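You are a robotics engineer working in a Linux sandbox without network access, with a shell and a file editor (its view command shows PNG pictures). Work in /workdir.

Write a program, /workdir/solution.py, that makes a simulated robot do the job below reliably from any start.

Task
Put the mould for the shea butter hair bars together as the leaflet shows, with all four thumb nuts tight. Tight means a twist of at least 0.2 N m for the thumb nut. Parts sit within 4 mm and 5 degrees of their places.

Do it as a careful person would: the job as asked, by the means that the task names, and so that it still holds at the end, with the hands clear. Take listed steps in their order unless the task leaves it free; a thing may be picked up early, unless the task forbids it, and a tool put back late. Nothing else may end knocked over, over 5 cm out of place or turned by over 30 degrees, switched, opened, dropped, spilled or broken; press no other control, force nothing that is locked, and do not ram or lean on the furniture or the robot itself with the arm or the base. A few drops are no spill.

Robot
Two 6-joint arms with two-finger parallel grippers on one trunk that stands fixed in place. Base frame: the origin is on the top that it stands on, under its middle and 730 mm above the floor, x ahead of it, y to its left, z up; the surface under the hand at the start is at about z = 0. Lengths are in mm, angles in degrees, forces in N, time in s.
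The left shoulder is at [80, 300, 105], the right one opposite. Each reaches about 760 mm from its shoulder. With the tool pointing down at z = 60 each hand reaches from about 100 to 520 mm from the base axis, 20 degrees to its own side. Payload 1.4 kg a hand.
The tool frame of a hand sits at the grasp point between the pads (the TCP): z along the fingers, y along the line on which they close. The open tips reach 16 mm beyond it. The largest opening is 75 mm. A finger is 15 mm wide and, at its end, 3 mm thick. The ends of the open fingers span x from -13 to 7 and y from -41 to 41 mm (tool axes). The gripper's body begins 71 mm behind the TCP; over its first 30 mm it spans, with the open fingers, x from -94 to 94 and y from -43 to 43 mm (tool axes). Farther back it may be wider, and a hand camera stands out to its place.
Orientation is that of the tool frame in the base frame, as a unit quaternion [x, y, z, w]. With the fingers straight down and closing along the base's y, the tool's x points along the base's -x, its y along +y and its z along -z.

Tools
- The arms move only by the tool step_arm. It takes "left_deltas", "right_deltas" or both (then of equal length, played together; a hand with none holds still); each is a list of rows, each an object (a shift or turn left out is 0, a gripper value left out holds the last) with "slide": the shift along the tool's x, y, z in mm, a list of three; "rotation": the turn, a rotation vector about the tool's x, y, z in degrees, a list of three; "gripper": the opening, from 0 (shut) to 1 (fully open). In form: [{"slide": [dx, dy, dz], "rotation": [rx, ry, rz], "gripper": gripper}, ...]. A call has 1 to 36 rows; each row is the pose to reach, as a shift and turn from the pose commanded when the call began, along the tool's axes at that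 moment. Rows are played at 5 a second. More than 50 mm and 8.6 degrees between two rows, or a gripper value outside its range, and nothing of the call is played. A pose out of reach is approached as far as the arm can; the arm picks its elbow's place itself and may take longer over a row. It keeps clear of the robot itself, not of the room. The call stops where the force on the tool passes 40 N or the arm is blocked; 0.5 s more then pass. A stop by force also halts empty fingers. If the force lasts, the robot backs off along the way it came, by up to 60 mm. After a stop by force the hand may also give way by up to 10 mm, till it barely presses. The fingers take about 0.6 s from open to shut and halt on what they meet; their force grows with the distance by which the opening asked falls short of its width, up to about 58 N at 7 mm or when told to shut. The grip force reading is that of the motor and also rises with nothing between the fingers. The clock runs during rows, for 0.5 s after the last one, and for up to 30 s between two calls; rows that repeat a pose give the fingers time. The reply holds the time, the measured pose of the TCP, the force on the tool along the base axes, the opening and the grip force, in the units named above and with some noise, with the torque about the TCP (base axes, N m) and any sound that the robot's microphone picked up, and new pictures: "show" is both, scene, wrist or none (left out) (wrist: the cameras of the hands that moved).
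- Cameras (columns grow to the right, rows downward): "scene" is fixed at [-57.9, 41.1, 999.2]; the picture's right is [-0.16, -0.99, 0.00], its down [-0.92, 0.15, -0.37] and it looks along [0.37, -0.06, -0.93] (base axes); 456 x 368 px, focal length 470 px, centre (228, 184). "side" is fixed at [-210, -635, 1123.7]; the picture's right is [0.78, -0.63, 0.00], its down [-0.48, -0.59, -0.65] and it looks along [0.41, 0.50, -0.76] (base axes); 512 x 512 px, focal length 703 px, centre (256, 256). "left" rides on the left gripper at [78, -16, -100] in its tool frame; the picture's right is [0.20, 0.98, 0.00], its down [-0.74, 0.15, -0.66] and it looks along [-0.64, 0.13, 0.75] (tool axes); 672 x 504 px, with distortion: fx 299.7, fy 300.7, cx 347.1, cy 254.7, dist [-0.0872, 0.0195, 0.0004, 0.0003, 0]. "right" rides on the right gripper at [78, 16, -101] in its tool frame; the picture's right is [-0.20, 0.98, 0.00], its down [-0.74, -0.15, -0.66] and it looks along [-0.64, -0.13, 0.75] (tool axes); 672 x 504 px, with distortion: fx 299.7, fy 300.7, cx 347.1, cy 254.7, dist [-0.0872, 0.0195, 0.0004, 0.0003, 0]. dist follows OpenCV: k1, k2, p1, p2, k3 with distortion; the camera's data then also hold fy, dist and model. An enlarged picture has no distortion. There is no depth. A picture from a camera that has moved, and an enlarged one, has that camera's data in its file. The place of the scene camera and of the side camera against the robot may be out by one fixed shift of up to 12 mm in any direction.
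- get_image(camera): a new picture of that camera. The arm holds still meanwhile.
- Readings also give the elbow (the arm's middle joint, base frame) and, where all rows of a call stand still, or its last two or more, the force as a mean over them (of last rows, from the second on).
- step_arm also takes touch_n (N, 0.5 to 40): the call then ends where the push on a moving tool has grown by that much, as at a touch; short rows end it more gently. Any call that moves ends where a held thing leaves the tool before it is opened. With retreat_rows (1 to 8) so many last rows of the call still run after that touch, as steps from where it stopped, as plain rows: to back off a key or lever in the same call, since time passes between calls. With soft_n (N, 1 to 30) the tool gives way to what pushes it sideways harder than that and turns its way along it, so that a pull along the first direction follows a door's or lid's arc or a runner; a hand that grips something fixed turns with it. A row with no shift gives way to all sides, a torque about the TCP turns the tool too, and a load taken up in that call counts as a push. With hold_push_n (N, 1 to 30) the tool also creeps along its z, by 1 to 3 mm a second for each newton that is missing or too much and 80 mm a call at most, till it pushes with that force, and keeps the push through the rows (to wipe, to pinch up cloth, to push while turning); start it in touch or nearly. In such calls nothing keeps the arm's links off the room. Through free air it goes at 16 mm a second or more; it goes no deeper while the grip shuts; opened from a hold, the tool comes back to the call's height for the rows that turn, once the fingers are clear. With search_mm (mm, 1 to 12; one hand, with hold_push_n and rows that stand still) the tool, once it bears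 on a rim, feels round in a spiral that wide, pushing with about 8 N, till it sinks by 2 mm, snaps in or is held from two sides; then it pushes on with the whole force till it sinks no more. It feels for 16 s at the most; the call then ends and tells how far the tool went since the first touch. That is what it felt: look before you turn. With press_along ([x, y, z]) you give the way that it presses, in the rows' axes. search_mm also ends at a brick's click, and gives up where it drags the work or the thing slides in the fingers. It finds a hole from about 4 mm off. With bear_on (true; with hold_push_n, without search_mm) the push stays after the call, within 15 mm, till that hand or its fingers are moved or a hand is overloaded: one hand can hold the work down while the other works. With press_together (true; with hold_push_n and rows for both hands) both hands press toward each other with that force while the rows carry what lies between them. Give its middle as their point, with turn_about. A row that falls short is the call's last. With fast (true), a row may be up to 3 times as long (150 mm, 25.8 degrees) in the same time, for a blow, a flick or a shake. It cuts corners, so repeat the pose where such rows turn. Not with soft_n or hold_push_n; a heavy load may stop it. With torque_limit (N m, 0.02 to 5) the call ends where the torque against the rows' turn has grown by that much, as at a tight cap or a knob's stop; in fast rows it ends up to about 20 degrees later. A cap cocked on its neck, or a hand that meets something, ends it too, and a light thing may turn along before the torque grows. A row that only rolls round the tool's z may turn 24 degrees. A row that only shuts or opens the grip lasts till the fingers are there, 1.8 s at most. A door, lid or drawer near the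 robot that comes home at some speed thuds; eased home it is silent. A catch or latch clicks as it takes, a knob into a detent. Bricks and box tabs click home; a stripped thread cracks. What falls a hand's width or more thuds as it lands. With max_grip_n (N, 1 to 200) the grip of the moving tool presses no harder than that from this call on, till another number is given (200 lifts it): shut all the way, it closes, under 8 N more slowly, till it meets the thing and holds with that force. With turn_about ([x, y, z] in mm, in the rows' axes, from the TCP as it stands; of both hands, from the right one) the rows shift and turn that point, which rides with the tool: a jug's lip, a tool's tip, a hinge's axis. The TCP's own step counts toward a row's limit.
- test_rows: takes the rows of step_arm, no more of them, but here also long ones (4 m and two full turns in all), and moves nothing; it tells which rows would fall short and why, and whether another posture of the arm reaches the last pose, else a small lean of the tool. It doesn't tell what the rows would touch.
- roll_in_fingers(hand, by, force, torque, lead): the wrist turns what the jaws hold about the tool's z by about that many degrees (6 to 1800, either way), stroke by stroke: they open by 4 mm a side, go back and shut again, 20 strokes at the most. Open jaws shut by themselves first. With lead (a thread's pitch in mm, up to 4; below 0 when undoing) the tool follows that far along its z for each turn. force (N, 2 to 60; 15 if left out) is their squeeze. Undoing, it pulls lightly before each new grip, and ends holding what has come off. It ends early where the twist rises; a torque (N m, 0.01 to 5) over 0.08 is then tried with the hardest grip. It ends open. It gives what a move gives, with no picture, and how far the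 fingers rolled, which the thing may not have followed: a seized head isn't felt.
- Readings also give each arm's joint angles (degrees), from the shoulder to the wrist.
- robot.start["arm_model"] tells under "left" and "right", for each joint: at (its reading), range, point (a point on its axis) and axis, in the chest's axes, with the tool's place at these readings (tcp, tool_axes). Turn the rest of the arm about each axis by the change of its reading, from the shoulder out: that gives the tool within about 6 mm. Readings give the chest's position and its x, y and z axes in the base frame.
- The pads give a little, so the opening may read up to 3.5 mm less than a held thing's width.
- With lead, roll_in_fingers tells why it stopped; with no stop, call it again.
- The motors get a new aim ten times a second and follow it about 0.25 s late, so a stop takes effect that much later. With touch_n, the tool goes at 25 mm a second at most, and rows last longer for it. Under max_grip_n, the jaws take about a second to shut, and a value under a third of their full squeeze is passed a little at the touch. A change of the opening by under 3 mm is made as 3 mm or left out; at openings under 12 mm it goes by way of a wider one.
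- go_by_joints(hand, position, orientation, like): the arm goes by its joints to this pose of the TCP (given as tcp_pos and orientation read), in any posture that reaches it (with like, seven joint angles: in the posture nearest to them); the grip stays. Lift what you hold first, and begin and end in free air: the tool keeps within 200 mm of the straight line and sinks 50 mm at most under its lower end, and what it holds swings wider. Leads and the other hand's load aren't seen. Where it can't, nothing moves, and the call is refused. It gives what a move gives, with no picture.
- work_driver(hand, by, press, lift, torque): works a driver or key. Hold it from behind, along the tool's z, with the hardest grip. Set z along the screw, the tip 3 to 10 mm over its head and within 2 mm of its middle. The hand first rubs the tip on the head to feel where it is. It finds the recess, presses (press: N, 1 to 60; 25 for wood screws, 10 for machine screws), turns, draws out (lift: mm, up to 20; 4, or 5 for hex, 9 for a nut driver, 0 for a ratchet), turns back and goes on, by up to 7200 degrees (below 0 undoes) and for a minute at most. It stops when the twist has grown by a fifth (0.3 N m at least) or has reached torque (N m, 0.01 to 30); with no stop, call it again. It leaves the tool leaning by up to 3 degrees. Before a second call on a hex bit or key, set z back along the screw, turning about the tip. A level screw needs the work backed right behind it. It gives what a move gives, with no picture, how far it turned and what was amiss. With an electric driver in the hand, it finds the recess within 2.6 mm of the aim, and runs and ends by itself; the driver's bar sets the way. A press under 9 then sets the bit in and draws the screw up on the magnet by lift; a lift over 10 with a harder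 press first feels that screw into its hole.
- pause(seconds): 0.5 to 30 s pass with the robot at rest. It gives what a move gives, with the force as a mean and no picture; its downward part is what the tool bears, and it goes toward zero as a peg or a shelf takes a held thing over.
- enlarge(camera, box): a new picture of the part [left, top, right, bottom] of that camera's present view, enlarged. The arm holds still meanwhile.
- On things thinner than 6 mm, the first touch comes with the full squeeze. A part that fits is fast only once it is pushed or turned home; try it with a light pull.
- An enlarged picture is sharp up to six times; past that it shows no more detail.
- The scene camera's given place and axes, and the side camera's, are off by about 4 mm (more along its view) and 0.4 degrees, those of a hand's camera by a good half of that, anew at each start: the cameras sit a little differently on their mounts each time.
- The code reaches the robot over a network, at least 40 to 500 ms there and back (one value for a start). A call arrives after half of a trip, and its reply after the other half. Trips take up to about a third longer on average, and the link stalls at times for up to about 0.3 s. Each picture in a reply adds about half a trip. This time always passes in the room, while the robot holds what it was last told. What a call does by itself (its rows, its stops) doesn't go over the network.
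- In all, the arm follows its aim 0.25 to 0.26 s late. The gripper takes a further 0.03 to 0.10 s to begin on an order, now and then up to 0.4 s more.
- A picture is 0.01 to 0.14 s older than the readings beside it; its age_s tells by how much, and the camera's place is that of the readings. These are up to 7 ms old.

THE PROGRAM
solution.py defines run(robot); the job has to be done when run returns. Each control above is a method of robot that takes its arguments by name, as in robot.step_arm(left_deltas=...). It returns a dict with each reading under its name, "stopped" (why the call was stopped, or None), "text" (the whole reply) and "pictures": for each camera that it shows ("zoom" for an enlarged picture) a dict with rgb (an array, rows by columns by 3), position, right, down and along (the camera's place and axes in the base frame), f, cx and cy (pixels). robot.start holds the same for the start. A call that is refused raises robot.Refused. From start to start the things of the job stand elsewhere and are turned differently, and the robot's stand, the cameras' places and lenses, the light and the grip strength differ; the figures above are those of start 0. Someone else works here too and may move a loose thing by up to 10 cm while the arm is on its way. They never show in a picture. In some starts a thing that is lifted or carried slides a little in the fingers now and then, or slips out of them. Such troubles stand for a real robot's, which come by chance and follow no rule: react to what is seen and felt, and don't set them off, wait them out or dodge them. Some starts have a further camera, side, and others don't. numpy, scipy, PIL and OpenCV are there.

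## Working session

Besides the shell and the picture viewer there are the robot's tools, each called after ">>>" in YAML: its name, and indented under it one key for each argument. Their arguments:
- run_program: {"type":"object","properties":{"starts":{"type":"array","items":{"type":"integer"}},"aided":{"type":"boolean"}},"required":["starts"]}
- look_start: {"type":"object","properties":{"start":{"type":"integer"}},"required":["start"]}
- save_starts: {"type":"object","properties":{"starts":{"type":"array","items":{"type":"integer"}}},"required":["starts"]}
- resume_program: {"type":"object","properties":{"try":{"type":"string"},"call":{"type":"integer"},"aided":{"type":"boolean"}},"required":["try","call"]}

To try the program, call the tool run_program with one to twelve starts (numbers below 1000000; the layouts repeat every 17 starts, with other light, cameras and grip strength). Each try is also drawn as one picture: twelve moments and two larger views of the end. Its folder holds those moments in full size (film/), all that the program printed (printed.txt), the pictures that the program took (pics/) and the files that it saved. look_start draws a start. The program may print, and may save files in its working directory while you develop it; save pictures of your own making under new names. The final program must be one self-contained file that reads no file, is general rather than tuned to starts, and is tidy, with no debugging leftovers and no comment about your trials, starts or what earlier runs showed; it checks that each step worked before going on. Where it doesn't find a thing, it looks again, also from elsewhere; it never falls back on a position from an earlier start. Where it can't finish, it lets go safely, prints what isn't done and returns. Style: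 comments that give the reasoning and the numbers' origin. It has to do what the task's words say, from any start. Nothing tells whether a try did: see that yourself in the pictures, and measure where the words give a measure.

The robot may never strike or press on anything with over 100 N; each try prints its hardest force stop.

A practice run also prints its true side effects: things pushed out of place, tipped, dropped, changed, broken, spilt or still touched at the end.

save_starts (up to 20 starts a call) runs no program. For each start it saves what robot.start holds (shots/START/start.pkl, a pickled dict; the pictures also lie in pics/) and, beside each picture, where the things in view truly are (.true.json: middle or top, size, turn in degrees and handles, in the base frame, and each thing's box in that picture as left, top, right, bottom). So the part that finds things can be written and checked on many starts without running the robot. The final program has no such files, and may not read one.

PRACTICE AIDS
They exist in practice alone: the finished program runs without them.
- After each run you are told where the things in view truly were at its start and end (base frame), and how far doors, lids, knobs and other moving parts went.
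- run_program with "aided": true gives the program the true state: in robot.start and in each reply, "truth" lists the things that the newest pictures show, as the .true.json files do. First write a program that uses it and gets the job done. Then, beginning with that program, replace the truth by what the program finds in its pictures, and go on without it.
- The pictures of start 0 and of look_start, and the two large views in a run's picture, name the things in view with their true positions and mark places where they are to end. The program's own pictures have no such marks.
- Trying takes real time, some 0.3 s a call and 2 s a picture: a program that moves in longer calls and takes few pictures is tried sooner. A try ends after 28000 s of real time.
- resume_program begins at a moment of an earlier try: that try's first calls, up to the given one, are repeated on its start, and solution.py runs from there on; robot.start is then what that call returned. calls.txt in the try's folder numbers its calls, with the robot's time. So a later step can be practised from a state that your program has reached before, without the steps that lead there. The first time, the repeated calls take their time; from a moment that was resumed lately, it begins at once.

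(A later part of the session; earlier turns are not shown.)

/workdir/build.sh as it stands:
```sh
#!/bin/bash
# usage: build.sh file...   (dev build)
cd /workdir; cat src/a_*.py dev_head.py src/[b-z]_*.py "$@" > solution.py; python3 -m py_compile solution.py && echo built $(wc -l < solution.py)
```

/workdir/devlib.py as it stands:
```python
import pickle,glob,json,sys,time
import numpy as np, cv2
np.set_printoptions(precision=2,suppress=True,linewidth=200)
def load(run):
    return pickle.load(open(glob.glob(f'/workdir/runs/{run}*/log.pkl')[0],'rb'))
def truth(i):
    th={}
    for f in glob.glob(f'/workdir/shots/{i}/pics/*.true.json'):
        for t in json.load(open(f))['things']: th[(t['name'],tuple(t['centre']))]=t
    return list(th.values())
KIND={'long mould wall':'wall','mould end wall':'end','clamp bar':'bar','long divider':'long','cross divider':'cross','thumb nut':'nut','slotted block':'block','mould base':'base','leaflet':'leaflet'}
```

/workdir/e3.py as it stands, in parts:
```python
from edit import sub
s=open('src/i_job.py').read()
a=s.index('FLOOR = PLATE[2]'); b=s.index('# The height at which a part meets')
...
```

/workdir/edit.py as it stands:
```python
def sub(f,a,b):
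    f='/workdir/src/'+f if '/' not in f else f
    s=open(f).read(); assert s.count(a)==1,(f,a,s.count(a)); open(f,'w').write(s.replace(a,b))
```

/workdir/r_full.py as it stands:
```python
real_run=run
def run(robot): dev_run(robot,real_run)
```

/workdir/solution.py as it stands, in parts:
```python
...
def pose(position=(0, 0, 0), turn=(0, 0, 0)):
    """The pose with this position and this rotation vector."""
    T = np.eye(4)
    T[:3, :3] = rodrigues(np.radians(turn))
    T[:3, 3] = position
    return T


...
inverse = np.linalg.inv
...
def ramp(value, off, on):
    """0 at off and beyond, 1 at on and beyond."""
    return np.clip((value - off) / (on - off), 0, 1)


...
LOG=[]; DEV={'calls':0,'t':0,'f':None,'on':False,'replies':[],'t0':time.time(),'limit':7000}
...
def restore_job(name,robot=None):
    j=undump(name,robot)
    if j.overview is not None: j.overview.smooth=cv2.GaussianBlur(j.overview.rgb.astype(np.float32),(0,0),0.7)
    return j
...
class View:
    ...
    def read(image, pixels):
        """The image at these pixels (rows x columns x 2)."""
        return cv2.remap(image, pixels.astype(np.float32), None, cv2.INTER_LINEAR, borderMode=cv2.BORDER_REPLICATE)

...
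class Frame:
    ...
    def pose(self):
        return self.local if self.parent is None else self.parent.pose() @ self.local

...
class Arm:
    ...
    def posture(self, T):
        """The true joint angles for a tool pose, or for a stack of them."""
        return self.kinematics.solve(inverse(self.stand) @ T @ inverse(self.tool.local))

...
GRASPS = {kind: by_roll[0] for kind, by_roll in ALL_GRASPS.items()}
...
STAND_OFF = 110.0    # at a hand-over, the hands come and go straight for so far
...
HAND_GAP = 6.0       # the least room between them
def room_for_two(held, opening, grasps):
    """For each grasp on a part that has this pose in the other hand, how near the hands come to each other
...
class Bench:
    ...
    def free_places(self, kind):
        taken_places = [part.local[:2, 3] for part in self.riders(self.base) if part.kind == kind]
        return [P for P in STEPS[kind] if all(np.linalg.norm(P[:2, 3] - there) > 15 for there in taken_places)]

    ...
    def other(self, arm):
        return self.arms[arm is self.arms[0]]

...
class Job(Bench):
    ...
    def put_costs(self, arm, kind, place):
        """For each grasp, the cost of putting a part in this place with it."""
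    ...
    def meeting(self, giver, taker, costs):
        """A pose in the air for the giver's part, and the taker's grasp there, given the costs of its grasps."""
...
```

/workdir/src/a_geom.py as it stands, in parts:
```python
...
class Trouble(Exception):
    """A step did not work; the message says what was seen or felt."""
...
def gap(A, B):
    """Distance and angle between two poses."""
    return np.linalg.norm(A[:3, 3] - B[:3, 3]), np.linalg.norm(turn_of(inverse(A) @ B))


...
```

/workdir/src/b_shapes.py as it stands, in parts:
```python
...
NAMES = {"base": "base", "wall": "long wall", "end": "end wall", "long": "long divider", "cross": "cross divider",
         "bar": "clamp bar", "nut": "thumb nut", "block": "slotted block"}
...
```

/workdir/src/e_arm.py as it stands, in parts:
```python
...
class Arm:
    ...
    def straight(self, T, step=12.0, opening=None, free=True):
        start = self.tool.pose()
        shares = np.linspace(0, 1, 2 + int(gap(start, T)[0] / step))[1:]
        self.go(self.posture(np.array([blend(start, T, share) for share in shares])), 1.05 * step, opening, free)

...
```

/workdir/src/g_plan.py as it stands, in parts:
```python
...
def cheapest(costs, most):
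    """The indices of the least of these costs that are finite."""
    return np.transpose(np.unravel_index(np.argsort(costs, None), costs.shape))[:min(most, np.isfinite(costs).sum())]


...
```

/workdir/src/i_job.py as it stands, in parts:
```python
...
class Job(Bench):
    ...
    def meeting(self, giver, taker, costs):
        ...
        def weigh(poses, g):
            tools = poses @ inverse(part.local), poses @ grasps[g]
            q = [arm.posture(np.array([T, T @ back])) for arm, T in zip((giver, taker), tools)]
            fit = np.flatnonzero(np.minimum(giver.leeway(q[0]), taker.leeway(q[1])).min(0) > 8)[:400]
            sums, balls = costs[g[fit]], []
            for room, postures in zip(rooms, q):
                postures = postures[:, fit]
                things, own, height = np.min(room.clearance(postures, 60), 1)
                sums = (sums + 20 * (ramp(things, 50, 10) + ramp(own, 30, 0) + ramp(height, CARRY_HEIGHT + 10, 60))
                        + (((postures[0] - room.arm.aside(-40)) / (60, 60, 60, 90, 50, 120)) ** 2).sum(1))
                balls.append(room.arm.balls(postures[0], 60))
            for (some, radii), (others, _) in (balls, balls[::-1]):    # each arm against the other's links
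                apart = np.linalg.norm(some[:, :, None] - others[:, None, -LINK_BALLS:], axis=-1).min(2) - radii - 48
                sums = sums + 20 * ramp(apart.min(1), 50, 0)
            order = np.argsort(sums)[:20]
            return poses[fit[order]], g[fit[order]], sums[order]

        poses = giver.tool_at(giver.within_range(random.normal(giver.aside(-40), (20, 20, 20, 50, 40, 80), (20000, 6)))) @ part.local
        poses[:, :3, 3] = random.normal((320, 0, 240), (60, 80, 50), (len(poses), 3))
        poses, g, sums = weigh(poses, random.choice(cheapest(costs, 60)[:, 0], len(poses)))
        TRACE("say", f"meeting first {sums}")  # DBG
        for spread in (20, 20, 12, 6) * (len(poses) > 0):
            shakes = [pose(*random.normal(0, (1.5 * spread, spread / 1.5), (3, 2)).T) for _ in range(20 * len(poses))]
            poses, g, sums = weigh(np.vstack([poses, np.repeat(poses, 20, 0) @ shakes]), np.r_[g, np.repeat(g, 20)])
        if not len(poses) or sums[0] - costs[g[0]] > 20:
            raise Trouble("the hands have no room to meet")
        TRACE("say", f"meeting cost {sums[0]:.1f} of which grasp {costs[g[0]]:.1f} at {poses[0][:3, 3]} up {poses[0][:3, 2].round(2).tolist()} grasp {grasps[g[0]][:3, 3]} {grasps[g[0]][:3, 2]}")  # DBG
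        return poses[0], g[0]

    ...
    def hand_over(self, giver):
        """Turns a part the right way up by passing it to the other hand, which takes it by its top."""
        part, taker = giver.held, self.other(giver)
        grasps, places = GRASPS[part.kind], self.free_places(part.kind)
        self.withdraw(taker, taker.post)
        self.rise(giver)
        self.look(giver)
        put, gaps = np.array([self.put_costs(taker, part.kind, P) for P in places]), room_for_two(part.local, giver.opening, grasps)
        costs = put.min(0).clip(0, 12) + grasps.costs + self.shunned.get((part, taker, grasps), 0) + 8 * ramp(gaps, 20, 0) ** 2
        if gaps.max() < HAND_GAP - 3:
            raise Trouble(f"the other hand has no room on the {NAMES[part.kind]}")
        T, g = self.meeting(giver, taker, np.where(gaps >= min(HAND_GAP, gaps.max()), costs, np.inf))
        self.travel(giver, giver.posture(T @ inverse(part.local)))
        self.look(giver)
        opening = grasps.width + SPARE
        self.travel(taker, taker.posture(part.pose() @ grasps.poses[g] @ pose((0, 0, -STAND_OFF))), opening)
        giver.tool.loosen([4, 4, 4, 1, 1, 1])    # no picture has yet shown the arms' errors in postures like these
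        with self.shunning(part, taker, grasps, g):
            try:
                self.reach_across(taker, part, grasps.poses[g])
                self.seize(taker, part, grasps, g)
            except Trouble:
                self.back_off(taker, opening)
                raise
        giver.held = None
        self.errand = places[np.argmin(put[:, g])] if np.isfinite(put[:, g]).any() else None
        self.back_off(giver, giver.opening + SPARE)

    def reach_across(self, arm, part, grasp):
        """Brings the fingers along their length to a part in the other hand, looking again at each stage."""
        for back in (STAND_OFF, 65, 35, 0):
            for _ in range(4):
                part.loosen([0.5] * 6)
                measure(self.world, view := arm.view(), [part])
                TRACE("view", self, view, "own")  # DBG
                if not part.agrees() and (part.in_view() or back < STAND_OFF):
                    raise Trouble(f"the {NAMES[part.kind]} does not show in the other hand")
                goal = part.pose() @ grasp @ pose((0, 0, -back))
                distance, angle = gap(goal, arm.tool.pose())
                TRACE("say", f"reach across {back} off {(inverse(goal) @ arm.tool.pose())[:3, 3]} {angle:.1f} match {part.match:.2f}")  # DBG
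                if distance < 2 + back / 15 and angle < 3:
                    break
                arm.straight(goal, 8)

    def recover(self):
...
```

```bash
cd /workdir && awk '$1>=748 && $1<=800' runs/021_start215/log.txt | cut -c1-260; python3 - <<'E'
import pickle,glob,sys
exec(open('solution.py').read())
L,R,K=pickle.load(open('runs/021_start215/log.pkl','rb'))
for i in range(746,772):
    n,k,r=R[i]
    if n in('step_arm','go_by_joints'):
        h='right' if 'right_deltas' in k else 'left'
        print(i+1,n,h,len(k.get(h+'_deltas',[])),np.array(r[h+'_joint angles']),r[h+'_tcp_pos'],r[h+'_contact_force'],r['stopped'],'|',[l for l in r['text'].split('\n') if not l.startswith(('left_','right_','chest','time_s'))])
print(len(L))
for l in L:
    if l[0]=='follow' and 748<=l[2]<=770: print(l[1],l[2],'read',l[3],'aim',l[4],'goal',l[8])
E
python3 - <<'E'
import pickle
s=pickle.load(open('/workdir/runs/021_start215/start.pkl','rb'))
print(s['arm_model']['right']['range'])
E
```

```text
 748 1465.4 in hand 0.4 mm 0.7 deg, match 0.78
 748 1465.4   view left ba24/100/57 wa13/94/100 ba29/94/94 nu57/92/100 nu96/79/98
 748 1465.4 meeting first [29.7 33.3 59.7]
 748 1465.4 meeting cost 27.4 of which grasp 19.5 at [257.1  38.  282.4] up [0.03, -0.94, -0.33] grasp [-0.1  0.8 26.4] [ 0.  -0.2 -1. ]
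 750 1479.8 in hand 2.0 mm 4.7 deg, match 0.89
 750 1479.8   view left bl64/100/100 ba28/79/61 cr11/100/100 cr28/100/97 cr27/98/99 en15/35/47 lo27/36/91 wa57/97/94 wa31/87/100 ba51/95/96 ba1/100/100 nu44/96/99 nu10/100/100 nu97/89/90
 752 1488.6   view own nu38/100/98
 752 1488.6 reach across 110.0 off [31.8  6.6  0.9] 22.1 match 1.00
 754 1497.0   view own nu35/100/99
 754 1497.0 reach across 110.0 off [53.4  5.9 -6.7] 38.9 match 1.00
 757 1506.8   view own nu40/96/99
 757 1506.8 reach across 110.0 off [59.5  5.3 -6.7] 43.5 match 0.96
 760 1516.0   view own nu40/100/98
 760 1516.0 reach across 110.0 off [60.2  3.2 -5.9] 44.7 match 1.00
 763 1526.9   view own nu40/100/99
 763 1526.9 reach across 65 off [ 62.    3.  -50.8] 46.9 match 1.00
 766 1537.5   view own nu48/100/100
 766 1537.5 reach across 65 off [-3.3 -1.6 -3.2] 1.4 match 1.00
 767 1537.5   view own nu48/100/100
 767 1537.5 reach across 35 off [ -2.8  -1.2 -34. ] 1.6 match 1.00
 769 1542.5   view own nu56/98/100
 769 1542.5 reach across 35 off [-5.1 -2.9 -0.1] 0.8 match 0.98
 771 1545.1   view own nu55/100/100
 771 1545.1 reach across 35 off [ 1.1  0.4 -0.2] 0.7 match 1.00
 772 1545.1   view own nu55/100/100
 772 1545.1 reach across 0 off [  0.8   0.6 -34.8] 1.0 match 1.00
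 774 1549.7   view own nu66/95/100
 774 1549.7 reach across 0 off [-2.3  0.8 -1. ] 0.7 match 0.95
 776 1552.0   view own nu66/93/100
 776 1552.0 reach across 0 off [-1.3 -0.2 -0.5] 0.6 match 0.93
 779 1563.3 CHECKPOINT nut ['303552', '204724'] 4217
 782 1575.5 in hand 1.6 mm 4.1 deg, match 1.00
 782 1575.5   view right bl4/80/100 ba82/91/100 cr12/100/89 cr28/100/85 en11/53/100 lo23/36/84 wa22/93/89 wa47/88/100 ba58/92/99 nu57/100/99 nu56/100/97
 784 1580.8 in hand 1.1 mm 3.7 deg, match 0.92
 784 1580.8   view right bl10/100/100 ba50/100/100 en2/100/100 wa18/90/100 ba21/100/100 nu56/93/98
 788 1588.5   view right bl27/99/100 ba54/100/100 en3/66/100 lo2/33/100 wa23/99/100 ba27/100/100 nu47/100/99 nu67/96/100
 788 1588.5 CHECKPOINT nut ['303552', '210764'] 4274
 789 1588.5 test_rows -> every row is in reach
 789 1588.5 plan nut right cost 3.5 spot 0 margin 6 grasp [ 1.   1.7 19. ] [-0. -0. -1.]
 790 1588.5   view left bl25/91/91 ba41/100/70 cr15/100/100 cr17/95/100 cr15/91/99 en6/100/34 wa23/97/95 wa10/100/92 ba25/98/83 ba44/100/98 nu18/96/92 nu35/98/98 nu15/92/98 nu36/100/99
 793 1598.3   view right bl48/99/100 ba62/93/62 cr3/100/100 cr12/84/79 cr26/100/92 lo11/34/70 wa48/100/99 wa12/93/100 ba79/96/99 nu56/100/100 nu51/97/100
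 795 1603.0   view right bl47/100/100 ba50/100/50 wa16/86/100 wa19/95/100 ba37/92/99 nu78/97/100
 795 1603.0 near [-0.8  0.1 -0.2] [-0.2 -0.4  0.4]
 797 1606.5   view right bl46/100/100 ba45/99/42 wa6/76/100 wa21/92/100 ba13/100/97 nu83/100/99
 797 1606.5 at grasp [ 0.  -0.5 -0.1] [ 0.1 -0.1 -0.2]
749 step_arm left 16 [ 26.4 -22.8   0.  119.3  23.   36.8  45. ] [245.0, 38.7, 279.8] [-0.7, 0.2, -1.2] None | ["left joints allow a turn about the tool's z of: [170.0, -70.0]"]
751 step_arm right 36 [  8.3 -20.5   0.  160.8 -85.4  11.4  30.9] [254.6, -102.4, 220.1] [-3.7, 0.3, -0.3] None | ["right joints allow a turn about the tool's z of: [20.0, -100.0]"]
753 step_arm right 36 [  6.4 -12.4   0.  159.  -86.4   9.8  42.6] [267.4, -106.6, 199.8] [-2.7, 0.8, 0.7] None | ["right joints allow a turn about the tool's z of: [30.0, -120.0]"]
755 step_arm right 36 [  6.3 -10.1   0.  158.3 -87.1   9.8  46.2] [270.6, -106.6, 195.9] [-5.3, 1.1, -0.8] None | ["right joints allow a turn about the tool's z of: [30.0, -120.0]"]
756 step_arm right 4 [  6.3 -10.1   0.  158.2 -86.7   9.8  45.8] [271.1, -106.6, 195.5] [0.7, -1.8, -1.0] None | ["right joints allow a turn about the tool's z of: [30.0, -120.0]"]
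758 step_arm right 36 [  6.2  -9.3   0.  157.5 -86.8   9.8  47.8] [273.5, -106.2, 196.5] [-3.4, 1.2, -0.2] None | ["right joints allow a turn about the tool's z of: [30.0, -120.0]"]
759 step_arm right 1 [  6.2  -9.5   0.  157.5 -86.3   9.8  46.6] [274.0, -106.3, 196.1] [2.8, -2.1, -2.0] None | ["right joints allow a turn about the tool's z of: [30.0, -120.0]"]
761 step_arm right 36 [  6.1  -8.6   0.  157.8 -87.6   9.8  49.1] [273.0, -106.5, 194.3] [-5.5, 2.6, 1.1] None | ["right joints allow a turn about the tool's z of: [30.0, -120.0]"]
762 step_arm right 9 [  6.1  -8.2   0.  157.3 -87.7   9.8  49.3] [275.1, -106.4, 194.9] [-0.7, 1.6, -0.4] None | ["right joints allow a turn about the tool's z of: [30.0, -120.0]"]
764 step_arm right 36 [ 18.1 -26.9   0.  157.1 -73.8  18.5   8.5] [248.4, -70.0, 258.4] [1.0, -2.6, -3.1] None | ["right joints allow a turn about the tool's z of: [80.0, -110.0]"]
765 step_arm right 7 [ 19.  -28.1   0.  156.9 -72.1  18.7   4.8] [246.5, -68.1, 262.3] [0.6, 0.2, 0.8] None | ["right joints allow a turn about the tool's z of: [80.0, -100.0]"]
768 step_arm right 17 [ 27.8 -28.2   0.  152.  -57.5  25.7  -5.4] [245.0, -35.1, 271.5] [-1.8, 0.2, 1.8] None | ["right joints allow a turn about the tool's z of: [120.0, -110.0]"]
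770 step_arm right 7 [ 27.9 -26.8   0.  153.4 -60.8  25.7  -4.6] [245.1, -34.3, 264.2] [1.4, -0.2, -1.7] None | ["right joints allow a turn about the tool's z of: [110.0, -110.0]"]
749
left 749 read [ 26.4 -22.8 119.3  23.   36.8  45. ] aim [ 26.5 -22.8 119.4  21.9  36.7  45.4] goal [ 27.1 -21.7 119.6  22.2  37.6  46.9]
right 751 read [  8.3 -20.5 160.8 -85.4  11.4  30.9] aim [  8.2 -19.9 160.6 -86.6  11.5  31.4] goal [   8.1  -18.6  160.6 -106.7   11.6   27. ]
right 753 read [  6.4 -12.4 159.  -86.4   9.8  42.6] aim [  6.4 -12.5 158.8 -86.6  10.2  42.5] goal [   6.4  -11.5  158.9 -123.2   10.4   37.9]
right 756 read [  6.3 -10.1 158.2 -86.7   9.8  45.8] aim [  6.2 -10.  158.  -86.6  10.1  45.6] goal [   6.1   -9.   158.1 -128.1   10.3   41. ]
right 759 read [  6.2  -9.5 157.5 -86.3   9.8  46.6] aim [  6.   -9.6 157.5 -86.6   9.7  46.5] goal [   5.9   -8.8  157.7 -129.     9.9   42. ]
right 762 read [  6.1  -8.2 157.3 -87.7   9.8  49.3] aim [  5.8  -9.  157.1 -86.6   9.6  47.8] goal [   5.7   -8.1  157.2 -130.6    9.8   43.3]
right 765 read [ 19.  -28.1 156.9 -72.1  18.7   4.8] aim [ 19.1 -27.9 156.8 -72.4  18.4   4.7] goal [ 19.  -26.8 157.1 -69.9  18.8   0.5]
right 768 read [ 27.8 -28.2 152.  -57.5  25.7  -5.4] aim [ 27.8 -27.7 152.2 -58.8  25.5  -5.2] goal [ 27.7 -26.6 152.5 -56.3  26.3  -9.5]
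right 770 read [ 27.9 -26.8 153.4 -60.8  25.7  -4.6] aim [ 27.9 -27.3 152.7 -59.8  25.7  -4.9] goal [ 27.8 -26.4 152.9 -57.1  26.4  -9.3]
[[-148.0, 173.0], [-88.0, 118.0], [0.0, 0.0], [2.0, 175.0], [-88.0, 88.0], [2.0, 178.0], [-118.0, 118.0]]
```

```bash
cd /workdir && ls runs/021_start215/ck07*.pkl && cat > t30.py <<'E'
import sys,time
from devlib import *
exec(open('solution.py').read())
j=restore_job('runs/021_start215/ck0738.pkl')
giver=[a for a in j.arms if a.held][0]; taker=j.other(giver); part=giver.held
grasps,places=GRASPS[part.kind],j.free_places(part.kind)
put,gaps=np.array([j.put_costs(taker,part.kind,P) for P in places]),room_for_two(part.local,giver.opening,grasps)
costs=put.min(0).clip(0,12)+grasps.costs+8*ramp(gaps,20,0)**2
print('held',inverse(part.local)[:3,3],inverse(part.local)[:3,2],'gaps',np.sort(gaps)[::-1][:30],(gaps>=6).sum(),len(gaps))
c=np.where(gaps>=min(HAND_GAP,gaps.max()),costs,np.inf)
for g in np.argsort(c)[:60]:
    if np.isfinite(c[g]):
        rel=part.local@grasps.poses[g]; print(g,'%.1f gap %.1f'%(c[g],gaps[g]),rel[:3,3],rel[:3,2].round(2).tolist(),rel[:3,1].round(2).tolist())
for seed in range(6):
    j.world.random=np.random.default_rng(seed); t0=time.time(); LOG.clear()
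    try:
        T,g=j.meeting(giver,taker,c); back=pose((0,0,-STAND_OFF))
        a,b=T@inverse(part.local),T@grasps.poses[g]
        print(LOG[-1][1][:120],'\n ',giver.posture(np.array([a,a@back])).round().tolist(),taker.posture(np.array([b,b@back])).round().tolist(),'%.1fs'%(time.time()-t0))
    except Trouble as e: print(e)
E
OMP_NUM_THREADS=1 python3 t30.py
```

```text
runs/021_start215/ck0729.pkl
runs/021_start215/ck0738.pkl
runs/021_start215/ck0740.pkl
runs/021_start215/ck0742.pkl
runs/021_start215/ck0744.pkl
runs/021_start215/ck0746.pkl
runs/021_start215/ck0779.pkl
runs/021_start215/ck0788.pkl
held [-2.2 -0.  -6.4] [-0.  0.  1.] gaps [7.6 7.6 7.3 7.3 7.2 7.2 7.2 7.2 7.1 7.1 7.  7.  6.5 6.5 6.  6.  5.4 5.4 5.1 5.1 4.7 4.7 4.4 4.4 4.4 4.4 4.3 4.3 4.3 4.3] 14 288
71 18.7 gap 6.5 [-1.9  2.  31.9] [0.0, -0.0, -1.0] [0.98, -0.17, 0.0]
231 18.7 gap 6.5 [-1.9 -2.  31.9] [0.0, -0.0, -1.0] [-0.98, -0.17, -0.0]
233 18.7 gap 7.0 [-1.4 -4.7 33. ] [-0.03, 0.17, -0.98] [-0.98, -0.17, -0.0]
73 18.7 gap 7.0 [-1.4  4.7 33. ] [-0.03, -0.17, -0.98] [0.98, -0.17, 0.0]
211 18.7 gap 7.2 [-1.6  3.5 33.2] [-0.06, -0.34, -0.94] [-0.98, 0.17, -0.0]
83 18.7 gap 7.2 [-1.6 -3.5 33.2] [-0.06, 0.34, -0.94] [0.98, 0.17, 0.0]
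81 19.3 gap 7.2 [-1.1 -6.2 33.1] [-0.09, 0.49, -0.87] [0.98, 0.17, 0.0]
209 19.3 gap 7.2 [-1.1  6.2 33.1] [-0.09, -0.49, -0.87] [-0.98, 0.17, -0.0]
235 19.5 gap 7.1 [-0.9 -7.2 33.5] [-0.06, 0.34, -0.94] [-0.98, -0.17, -0.0]
75 19.5 gap 7.1 [-0.9  7.2 33.5] [-0.06, -0.34, -0.94] [0.98, -0.17, 0.0]
237 21.0 gap 7.3 [-0.5 -9.6 33.4] [-0.09, 0.49, -0.87] [-0.98, -0.17, -0.0]
77 21.0 gap 7.3 [-0.5  9.6 33.4] [-0.09, -0.49, -0.87] [0.98, -0.17, 0.0]
239 23.0 gap 7.6 [ -0.1 -11.6  32.9] [-0.11, 0.63, -0.77] [-0.98, -0.17, -0.0]
79 23.0 gap 7.6 [-0.1 11.6 32.9] [-0.11, -0.63, -0.77] [0.98, -0.17, 0.0]
meeting cost 23.5 of which grasp 19.3 at [365.2  72.9 279.5] up [0.29, -0.91, -0.31] grasp [-1.1  6.2 26.7] [ 0.1 -0.5 - 
  [[15.0, -9.0, 107.0, 24.0, 36.0, 23.0], [-6.0, -9.0, 94.0, 65.0, 22.0, -8.0]] [[35.0, -7.0, 125.0, -25.0, 41.0, -49.0], [16.0, -21.0, 134.0, -18.0, 21.0, -52.0]] 0.7s
meeting cost 23.0 of which grasp 18.7 at [322.4  34.1 325.4] up [0.24, -0.97, -0.09] grasp [-0.6  3.5 26.8] [ 0.1 -0.3 - 
  [[22.0, -17.0, 117.0, -0.0, 36.0, 44.0], [-2.0, -25.0, 115.0, 26.0, 13.0, 26.0]] [[32.0, -18.0, 115.0, 7.0, 34.0, -60.0], [8.0, -21.0, 106.0, 46.0, 12.0, -89.0]] 0.6s
meeting cost 23.3 of which grasp 19.3 at [323.3  39.7 292.9] up [0.24, -0.96, -0.12] grasp [-1.1  6.2 26.7] [ 0.1 -0.5 - 
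  [[20.0, -16.0, 125.0, -6.0, 35.0, 58.0], [-3.0, -23.0, 121.0, 27.0, 13.0, 34.0]] [[35.0, -12.0, 105.0, 26.0, 41.0, -56.0], [14.0, -15.0, 93.0, 61.0, 24.0, -81.0]] 0.5s
meeting cost 22.5 of which grasp 19.3 at [322.2  28.2 366.5] up [0.26, -0.96, -0.12] grasp [-1.1  6.2 26.7] [ 0.1 -0.5 - 
  [[24.0, -15.0, 105.0, 12.0, 39.0, 42.0], [1.0, -22.0, 102.0, 36.0, 17.0, 26.0]] [[35.0, -18.0, 100.0, 25.0, 45.0, -64.0], [11.0, -23.0, 92.0, 54.0, 22.0, -83.0]] 0.8s
meeting cost 22.0 of which grasp 19.3 at [256.9  35.  368.8] up [0.22, -0.93, -0.28] grasp [-1.1  6.2 26.7] [ 0.1 -0.5 - 
  [[28.0, -22.0, 102.0, 34.0, 43.0, 59.0], [0.0, -20.0, 85.0, 78.0, 21.0, 26.0]] [[39.0, -20.0, 99.0, 29.0, 39.0, -37.0], [11.0, -18.0, 83.0, 74.0, 15.0, -70.0]] 0.8s
meeting cost 23.0 of which grasp 19.3 at [268.4  22.  290.5] up [0.05, -0.96, -0.27] grasp [-1.1  6.2 26.7] [ 0.1 -0.5 - 
  [[26.0, -16.0, 119.0, 18.0, 32.0, 69.0], [2.0, -12.0, 101.0, 74.0, 16.0, 22.0]] [[35.0, -22.0, 114.0, 21.0, 38.0, -25.0], [9.0, -20.0, 99.0, 70.0, 17.0, -63.0]] 0.8s
```

```bash
cd /workdir && python3 - <<'E'
from edit import sub
sub('i_job.py','''            fit = np.flatnonzero(np.minimum(giver.leeway(q[0]), taker.leeway(q[1])).min(0) > 8)[:400]
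            sums, balls = costs[g[fit]], []
''','''            # The farther a wrist is swung aside, the more its joints have to turn for a small correction of the tool.
            leeway = np.array([giver.leeway(q[0]), taker.leeway(q[1])])
            lack = np.maximum(8 - np.fmin(leeway, leeway * np.sin(np.radians(q)[..., 4])).min((0, 1)), 0)
            fit = cheapest(np.where(lack < 60, lack, np.inf), 400)[:, 0]
            sums, balls = costs[g[fit]] + 3 * lack[fit], []
''')
sub('i_job.py','''        for spread in (20, 20, 12, 6) * (len(poses) > 0):''','''        for spread in (20, 20, 20, 12, 12, 6) * (len(poses) > 0):''')
sub('i_job.py','''np.where(gaps >= min(HAND_GAP, gaps.max()), costs, np.inf))''','''np.where(gaps > min(HAND_GAP, gaps.max() - 1.5), costs, np.inf))''')
sub('i_job.py','''                if distance < 2 + back / 15 and angle < 3:
                    break
                arm.straight(goal, 8)
''','''                if distance < 2 + back / 15 and angle < 3 or arm.leeway(arm.posture(goal)) < 0:
                    break
                arm.straight(goal, 8)
            if back < 50 and gap(goal, arm.tool.pose())[0] > 6:
                raise Trouble(f"the {arm.name} hand does not get to the {NAMES[part.kind]} in the other hand")
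''')
E
./build.sh r_full.py; OMP_NUM_THREADS=1 python3 t30.py | tail -12; sed -i 's/ck0738/ck0740/' t30.py;  OMP_NUM_THREADS=1 python3 t30.py; sed -i 's/ck0740/ck0738/' t30.py
```

```text
built 2633
meeting cost 23.6 of which grasp 19.3 at [386.2  38.2 384.7] up [0.33, -0.88, -0.33] grasp [-1.1  6.2 26.7] [ 0.1 -0.5 - 
  [[24.0, 2.0, 69.0, 46.0, 48.0, -3.0], [6.0, -0.0, 56.0, 73.0, 33.0, -18.0]] [[31.0, -10.0, 125.0, -46.0, 44.0, -60.0], [11.0, -19.0, 142.0, -67.0, 26.0, -44.0]] 2.0s
meeting cost 23.5 of which grasp 19.3 at [373.2  66.  341.6] up [0.37, -0.87, -0.33] grasp [-1.1  6.2 26.7] [ 0.1 -0.5 - 
  [[20.0, -8.0, 90.0, 37.0, 46.0, 4.0], [0.0, -11.0, 78.0, 66.0, 30.0, -15.0]] [[35.0, -7.0, 128.0, -46.0, 42.0, -57.0], [15.0, -17.0, 143.0, -63.0, 24.0, -44.0]] 1.9s
meeting cost 23.3 of which grasp 19.3 at [347.1  88.3 393.5] up [0.47, -0.86, -0.2] grasp [-1.1  6.2 26.7] [ 0.1 -0.5 -0 
  [[19.0, -18.0, 92.0, 34.0, 49.0, -4.0], [-7.0, -22.0, 82.0, 62.0, 24.0, -22.0]] [[39.0, -8.0, 120.0, -40.0, 43.0, -73.0], [20.0, -19.0, 137.0, -57.0, 26.0, -60.0]] 1.9s
meeting cost 26.8 of which grasp 23.0 at [349.2 -43.4 389.9] up [0.15, -0.98, 0.1] grasp [-2.1 11.6 26.4] [ 0.1 -0.6 -0. 
  [[32.0, -4.0, 102.0, -17.0, 41.0, 35.0], [14.0, -16.0, 116.0, -23.0, 23.0, 41.0]] [[15.0, -19.0, 99.0, 32.0, 48.0, 86.0], [-10.0, -22.0, 87.0, 64.0, 26.0, 65.0]] 2.0s
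meeting cost 23.3 of which grasp 19.3 at [345.4  65.6 418.4] up [0.43, -0.87, -0.25] grasp [-1.1  6.2 26.7] [ 0.1 -0.5 - 
  [[23.0, -10.0, 77.0, 44.0, 50.0, 2.0], [-0.0, -13.0, 65.0, 71.0, 29.0, -14.0]] [[37.0, -13.0, 117.0, -29.0, 43.0, -67.0], [16.0, -25.0, 132.0, -45.0, 23.0, -53.0]] 2.0s
meeting cost 24.2 of which grasp 19.3 at [377.8  79.  260.3] up [0.31, -0.89, -0.33] grasp [-1.1  6.2 26.7] [ 0.1 -0.5 - 
  [[15.0, -9.0, 109.0, 23.0, 39.0, 6.0], [-5.0, -11.0, 97.0, 61.0, 24.0, -21.0]] [[37.0, -0.0, 135.0, -54.0, 46.0, -55.0], [18.0, -13.0, 151.0, -62.0, 28.0, -49.0]] 2.0s
held [-2.  -0.2 -2.9] [ 0.1 -0.   1. ] gaps [5.4 5.2 5.2 5.1 5.1 4.9 4.9 4.8 4.8 4.8 4.7 4.7 4.6 4.6 4.6 4.6 4.6 4.5 4.5 4.5 4.4 4.4 4.4 4.3 4.3 4.3 4.3 4.2 4.2 4. ] 0 288
79 24.2 gap 5.4 [ 2.8 11.4 29.2] [-0.18, -0.63, -0.75] [0.98, -0.17, -0.09]
the hands have no room to meet
the hands have no room to meet
the hands have no room to meet
the hands have no room to meet
meeting cost 41.8 of which grasp 24.2 at [352.   -7.1 438.5] up [0.04, -0.99, -0.16] grasp [ -2.1 -11.6  26.4] [ 0.1  0. 
  [[25.0, 3.0, 77.0, 33.0, 33.0, 109.0], [7.0, 4.0, 64.0, 68.0, 18.0, 84.0]] [[26.0, -16.0, 132.0, -63.0, 65.0, 80.0], [11.0, -29.0, 155.0, -78.0, 53.0, 91.0]] 1.5s
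the hands have no room to meet
```

```bash
cd /workdir && sed -i 's/gaps>=min(HAND_GAP,gaps.max())/gaps>min(HAND_GAP,gaps.max()-1.5)/; s/ck0738/ck0740/' t30.py;  OMP_NUM_THREADS=1 python3 t30.py | tail -12; (OMP_NUM_THREADS=1 timeout 500 python3 t25.py 0 0 4 > a.txt 2>&1 & OMP_NUM_THREADS=1 timeout 500 python3 t25.py 1 7 13 > b.txt 2>&1; wait); cut -c1-220 a.txt b.txt
```

```text
meeting cost 25.0 of which grasp 20.7 at [355.   77.5 285. ] up [0.27, -0.87, -0.4] grasp [-1.1  6.2 26.7] [ 0.1 -0.5 -0 
  [[17.0, -13.0, 107.0, 27.0, 42.0, 18.0], [-4.0, -15.0, 95.0, 63.0, 26.0, -8.0]] [[38.0, -8.0, 133.0, -44.0, 47.0, -44.0], [19.0, -22.0, 148.0, -49.0, 27.0, -38.0]] 1.8s
meeting cost 25.1 of which grasp 20.7 at [358.5  52.6 287. ] up [0.23, -0.85, -0.47] grasp [-1.1  6.2 26.7] [ 0.1 -0.5 - 
  [[22.0, -7.0, 99.0, 33.0, 47.0, 16.0], [4.0, -11.0, 88.0, 63.0, 33.0, -3.0]] [[35.0, -9.0, 139.0, -54.0, 46.0, -39.0], [14.0, -20.0, 155.0, -67.0, 26.0, -27.0]] 1.6s
meeting cost 24.9 of which grasp 20.7 at [348.3  72.  307.7] up [0.33, -0.86, -0.4] grasp [-1.1  6.2 26.7] [ 0.1 -0.5 -0 
  [[20.0, -15.0, 105.0, 28.0, 47.0, 15.0], [-2.0, -20.0, 95.0, 59.0, 29.0, -5.0]] [[38.0, -9.0, 134.0, -47.0, 45.0, -48.0], [17.0, -21.0, 149.0, -58.0, 25.0, -38.0]] 1.8s
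meeting cost 24.8 of which grasp 20.7 at [366.1  67.5 335.1] up [0.31, -0.86, -0.41] grasp [-1.1  6.2 26.7] [ 0.1 -0.5 - 
  [[20.0, -9.0, 92.0, 35.0, 46.0, 9.0], [-0.0, -12.0, 81.0, 66.0, 29.0, -10.0]] [[37.0, -9.0, 130.0, -47.0, 47.0, -49.0], [17.0, -21.0, 146.0, -59.0, 28.0, -38.0]] 1.9s
meeting cost 24.8 of which grasp 20.7 at [360.1  58.7 323.3] up [0.3, -0.86, -0.42] grasp [-1.1  6.2 26.7] [ 0.1 -0.5 -0 
  [[22.0, -9.0, 95.0, 34.0, 48.0, 13.0], [2.0, -14.0, 85.0, 63.0, 32.0, -5.0]] [[35.0, -10.0, 133.0, -48.0, 45.0, -46.0], [15.0, -22.0, 149.0, -62.0, 26.0, -34.0]] 1.8s
meeting cost 24.8 of which grasp 20.7 at [334.6   0.2 357.2] up [0.22, -0.96, 0.15] grasp [-1.1  6.2 26.7] [ 0.1 -0.5 -0 
  [[28.0, -13.0, 126.0, -40.0, 47.0, 55.0], [8.0, -26.0, 143.0, -54.0, 28.0, 67.0]] [[35.0, -16.0, 92.0, 43.0, 53.0, -84.0], [12.0, -18.0, 77.0, 75.0, 34.0, -104.0]] 1.7s
0 wall 90 z111 views 1.00 0.81 0.77 fetched(l) handed errand True withdrawn brought ['fetch wall left cost 1.6', 'meeting cost 7.9 of which grasp 4.7'] 3s
0 wall 270 z0 views 1.00 0.81 0.77 fetched(l) handed errand False withdrawn aside ['fetch wall left cost 0.9', 'meeting cost 15.2 of which grasp 14.6'] 3s
0 end 90 z149 views 1.00 0.70 0.72 fetched(r) handed errand True withdrawn brought ['fetch end right cost 10.0', 'meeting cost 9.7 of which grasp 7.9'] 3s
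0 end 270 z0 views 1.00 0.70 0.72 fetched(r) handed errand False withdrawn aside ['fetch end right cost 10.0', 'meeting cost 17.9 of which grasp 15.8'] 3s
0 long 90 z118 views 1.00 0.70 0.72 fetched(r) handed errand True withdrawn brought ['fetch long right cost 6.3', 'meeting cost 4.5 of which grasp 2.5'] 3s
0 long 270 z119 views 1.00 0.70 0.72 fetched(r) handed errand True withdrawn brought ['fetch long right cost 6.5', 'meeting cost 3.6 of which grasp 2.9'] 2s
0 cross 90 z119 views 1.00 0.70 0.74 fetched(r) handed errand True withdrawn brought ['fetch cross right cost 11.4', 'meeting cost 8.1 of which grasp 7.3'] 2s
0 cross 270 z119 views 1.00 0.70 0.74 fetched(r) handed errand True withdrawn brought ['fetch cross right cost 10.7', 'meeting cost 4.2 of which grasp 3.6'] 2s
0 bar 90 z0 views 1.00 0.81 0.77 fetched(l) handed errand False withdrawn aside ['fetch bar left cost 4.7', 'meeting cost 18.1 of which grasp 17.6'] 3s
0 nut 180 z0 views 0.81 0.93 0.66 fetched(l) handed errand False withdrawn aside ['fetch nut left cost 3.1', 'meeting cost 23.6 of which grasp 19.5'] 3s
4 wall 90 z0 views 1.00 0.70 0.66 fetched(l) handed errand False withdrawn aside ['fetch wall left cost 4.2', 'meeting cost 15.3 of which grasp 14.7'] 3s
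4 wall 270 z0 views 1.00 0.70 0.72 fetched(l) handed errand False withdrawn aside ['fetch wall left cost 2.9', 'meeting cost 18.6 of which grasp 17.1'] 3s
4 end 90 z0 views 1.00 0.71 0.69 fetched(r) handed errand False withdrawn aside ['fetch end right cost 8.2', 'meeting cost 16.1 of which grasp 15.7'] 3s
4 end 270 z119 views 1.00 0.71 0.67 fetched(r) handed errand True withdrawn brought ['fetch end right cost 8.2', 'meeting cost 3.4 of which grasp 2.7'] 3s
4 long 90 z119 views 1.00 0.82 0.77 fetched(r) handed errand True withdrawn brought ['fetch long right cost 5.6', 'meeting cost 3.9 of which grasp 1.6'] 3s
4 long 270 z119 views 0.99 0.82 0.77 fetched(r) handed errand True withdrawn brought ['fetch long right cost 5.6', 'meeting cost 3.1 of which grasp 2.5'] 3s
4 cross 90 z119 views 0.81 0.94 0.71 fetched(r) handed errand True withdrawn brought ['fetch cross right cost 10.1', 'meeting cost 5.7 of which grasp 3.3'] 3s
4 cross 270 z2 views 0.81 0.94 0.71 !!! no hand can take the cross divider to its place at [ 156.7 -147.4    1.5] block-rel [-135.9    8.4    1.5] left [ -2.3 267.4   2.1] right [-2.3 73.2  2.1] [] 0s
4 bar 90 z111 views 1.00 0.70 0.74 fetched(l) handed errand True withdrawn brought ['fetch bar left cost 8.1', 'meeting cost 6.6 of which grasp 5.7'] 3s
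4 nut 180 z0 views 0.71 0.58 0.69 fetched(r) handed errand False withdrawn aside ['fetch nut right cost 8.0', 'meeting cost 21.1 of which grasp 18.4'] 4s
7 wall 90 z111 views 1.00 0.81 0.77 fetched(l) handed errand True withdrawn brought ['fetch wall left cost 1.0', 'meeting cost 6.9 of which grasp 5.2'] 3s
7 wall 270 z124 views 1.00 0.81 0.77 fetched(l) handed errand True withdrawn brought ['fetch wall left cost 1.5', 'meeting cost 6.3 of which grasp 5.7'] 3s
7 end 90 z0 views 1.00 0.71 0.74 fetched(r) handed errand False withdrawn aside ['fetch end right cost 12.1', 'meeting cost 20.6 of which grasp 19.1'] 3s
7 end 270 z119 views 1.00 0.71 0.72 fetched(r) handed errand True withdrawn brought ['fetch end right cost 11.7', 'meeting cost 5.6 of which grasp 5.0'] 2s
7 long 90 z119 views 1.00 0.71 0.74 fetched(r) handed errand True withdrawn brought ['fetch long right cost 6.7', 'meeting cost 7.9 of which grasp 6.5'] 2s
7 long 270 z0 views 1.00 0.71 0.74 fetched(r) handed errand False withdrawn aside ['fetch long right cost 6.8', 'meeting cost 14.7 of which grasp 14.2'] 3s
7 cross 90 z151 views 1.00 0.71 0.74 fetched(r) handed errand True withdrawn brought ['fetch cross right cost 13.1', 'meeting cost 10.0 of which grasp 8.4'] 2s
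7 cross 270 z118 views 1.00 0.71 0.74 fetched(r) handed errand True withdrawn brought ['fetch cross right cost 11.1', 'meeting cost 6.2 of which grasp 5.4'] 2s
7 bar 90 z111 views 1.00 0.71 0.71 fetched(l) handed errand True withdrawn brought ['fetch bar left cost 3.3', 'meeting cost 10.7 of which grasp 10.1'] 3s
7 nut 180 z0 views 0.81 0.71 0.71 fetched(l) handed errand False withdrawn aside ['fetch nut left cost 4.3', 'meeting cost 24.8 of which grasp 19.5'] 4s
13 wall 90 z247 views 1.00 0.70 0.66 fetched(l) handed errand True withdrawn brought ['fetch wall left cost 5.7', 'meeting cost 12.1 of which grasp 10.7'] 2s
13 wall 270 z0 views 1.00 0.70 0.73 fetched(l) handed errand False withdrawn aside ['fetch wall left cost 17.0', 'meeting cost 15.1 of which grasp 14.6'] 3s
13 end 90 z0 views 1.00 0.82 0.76 fetched(r) handed errand False withdrawn aside ['fetch end right cost 8.2', 'meeting cost 16.1 of which grasp 15.6'] 3s
13 end 270 z0 views 1.00 0.82 0.76 fetched(r) handed errand False withdrawn aside ['fetch end right cost 8.4', 'meeting cost 17.6 of which grasp 15.8'] 3s
13 long 90 z119 views 1.00 0.82 0.76 fetched(r) handed errand True withdrawn brought ['fetch long right cost 5.4', 'meeting cost 3.1 of which grasp 2.5'] 3s
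13 long 270 z120 views 1.00 0.82 0.76 fetched(r) handed errand True withdrawn brought ['fetch long right cost 5.4', 'meeting cost 6.8 of which grasp 5.4'] 3s
13 cross 90 z119 views 1.00 0.82 0.77 fetched(r) handed errand True withdrawn brought ['fetch cross right cost 10.3', 'meeting cost 4.5 of which grasp 3.9'] 2s
13 cross 270 z119 views 1.00 0.82 0.77 fetched(r) handed errand True withdrawn brought ['fetch cross right cost 10.3', 'meeting cost 7.1 of which grasp 5.3'] 3s
150 [[-18.4  82.4]
 [269.8 308.9]
 [  3.1   3.1]] [5.7 3.2]
13 bar 90 z274 views 0.94 0.81 0.63 fetched(l) handed errand False withdrawn !!! there is no room for the clamp bar on the table at [294.   11.7 275.9] block-rel [ 91.3  65.9 274. ] local [39.6  0.  20.3] [-0.34, -0.0, -
13 nut 180 z0 views 0.81 0.57 0.72 fetched(l) handed errand False withdrawn aside ['fetch nut left cost 15.9', 'meeting cost 24.4 of which grasp 19.5'] 3s
```

```bash
cd /workdir && for d in runs/01[0-6]_* runs/02*; do [ -f $d/log.txt ] && grep -H "DROPPED" $d/log.txt | head -3; done; echo; for d in runs/02*; do echo $d $(grep -c TROUBLE $d/log.txt) "min twist-max:" $(grep -B1 "nut done" <(grep "twist\|nut done" $d/log.txt) | grep twist | awk '{print $4}' | tr '\n' ' ') "done:" $(grep "nut done" $d/log.txt | awk '{print $5}' | tr '\n' ' '); done
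```

```text
runs/016_start116/log.txt: 465  867.6 DROPPED nut at [-34.6 174.5 127.1]
runs/016_start118/log.txt:  24   64.8 DROPPED wall at [443.  357.9 134.2]
runs/021_start215/log.txt: 480  881.3 DROPPED nut at [351.1 247.3 126.3]
runs/021_start226/log.txt: 703 1283.8 DROPPED nut at [417.6 263.3 130.9]

runs/020_start200 1 min twist-max: 0.57 0.62 0.57 0.61 done: -0.1 -0.8 -0.3 0.3
runs/020_start201 0 min twist-max: 0.43 0.6 0.62 0.56 done: 0.2 0.2 -0.2 -0.2
runs/020_start202 0 min twist-max: 0.53 0.52 0.6 0.5 done: 0.3 -0.4 0.6 -0.0
runs/020_start203 0 min twist-max: 0.64 0.56 0.56 0.57 done: -0.0 -0.2 0.5 0.3
runs/020_start204 1 min twist-max: 0.57 0.56 0.58 0.64 done: 0.7 -0.1 0.6 -0.1
runs/020_start205 1 min twist-max: 0.51 0.61 0.5 0.69 done: -0.1 0.2 0.0 -0.1
runs/020_start206 0 min twist-max: 0.51 0.64 0.62 0.55 done: -0.1 -0.1 0.3 0.5
runs/020_start207 0 min twist-max: 0.59 0.66 0.51 0.58 done: 0.2 -0.4 -0.3 0.1
runs/020_start208 0 min twist-max: 0.63 0.58 0.56 0.58 done: 0.3 0.4 -0.0 -0.1
runs/020_start209 3 min twist-max: 0.6 0.66 0.58 0.57 done: 0.2 0.0 -0.0 -0.2
runs/021_start210 0 min twist-max: 0.61 0.59 0.62 0.6 done: 0.1 0.2 0.1 0.1
runs/021_start211 0 min twist-max: 0.56 0.45 0.64 0.59 done: -0.2 -0.2 0.3 0.2
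runs/021_start212 0 min twist-max: 0.52 0.57 0.66 0.58 done: -0.1 -0.2 0.4 0.0
runs/021_start213 1 min twist-max: 0.56 0.56 0.59 0.61 done: -0.1 -0.1 0.3 0.3
runs/021_start214 0 min twist-max: 0.57 0.56 0.59 0.54 done: 0.4 0.2 0.0 -0.0
runs/021_start215 5 min twist-max: 0.56 0.54 0.61 0.58 done: 0.2 0.2 0.1 0.0
runs/021_start216 2 min twist-max: 0.65 0.71 0.64 0.54 done: 0.1 0.3 0.2 0.2
runs/021_start217 0 min twist-max: 0.43 0.58 0.58 0.65 done: 0.3 -0.2 0.6 -0.4
runs/021_start218 0 min twist-max: 0.56 0.51 0.63 0.53 done: 0.3 0.1 0.0 -0.2
runs/021_start220 0 min twist-max: 0.51 0.48 0.52 0.39 done: -0.1 0.2 0.2 -0.3
runs/021_start225 0 min twist-max: 0.67 0.49 0.63 0.45 done: 0.3 0.3 0.1 0.1
runs/021_start226 1 min twist-max: 0.62 0.59 0.6 0.56 done: 0.5 0.5 -0.2 -0.3
```

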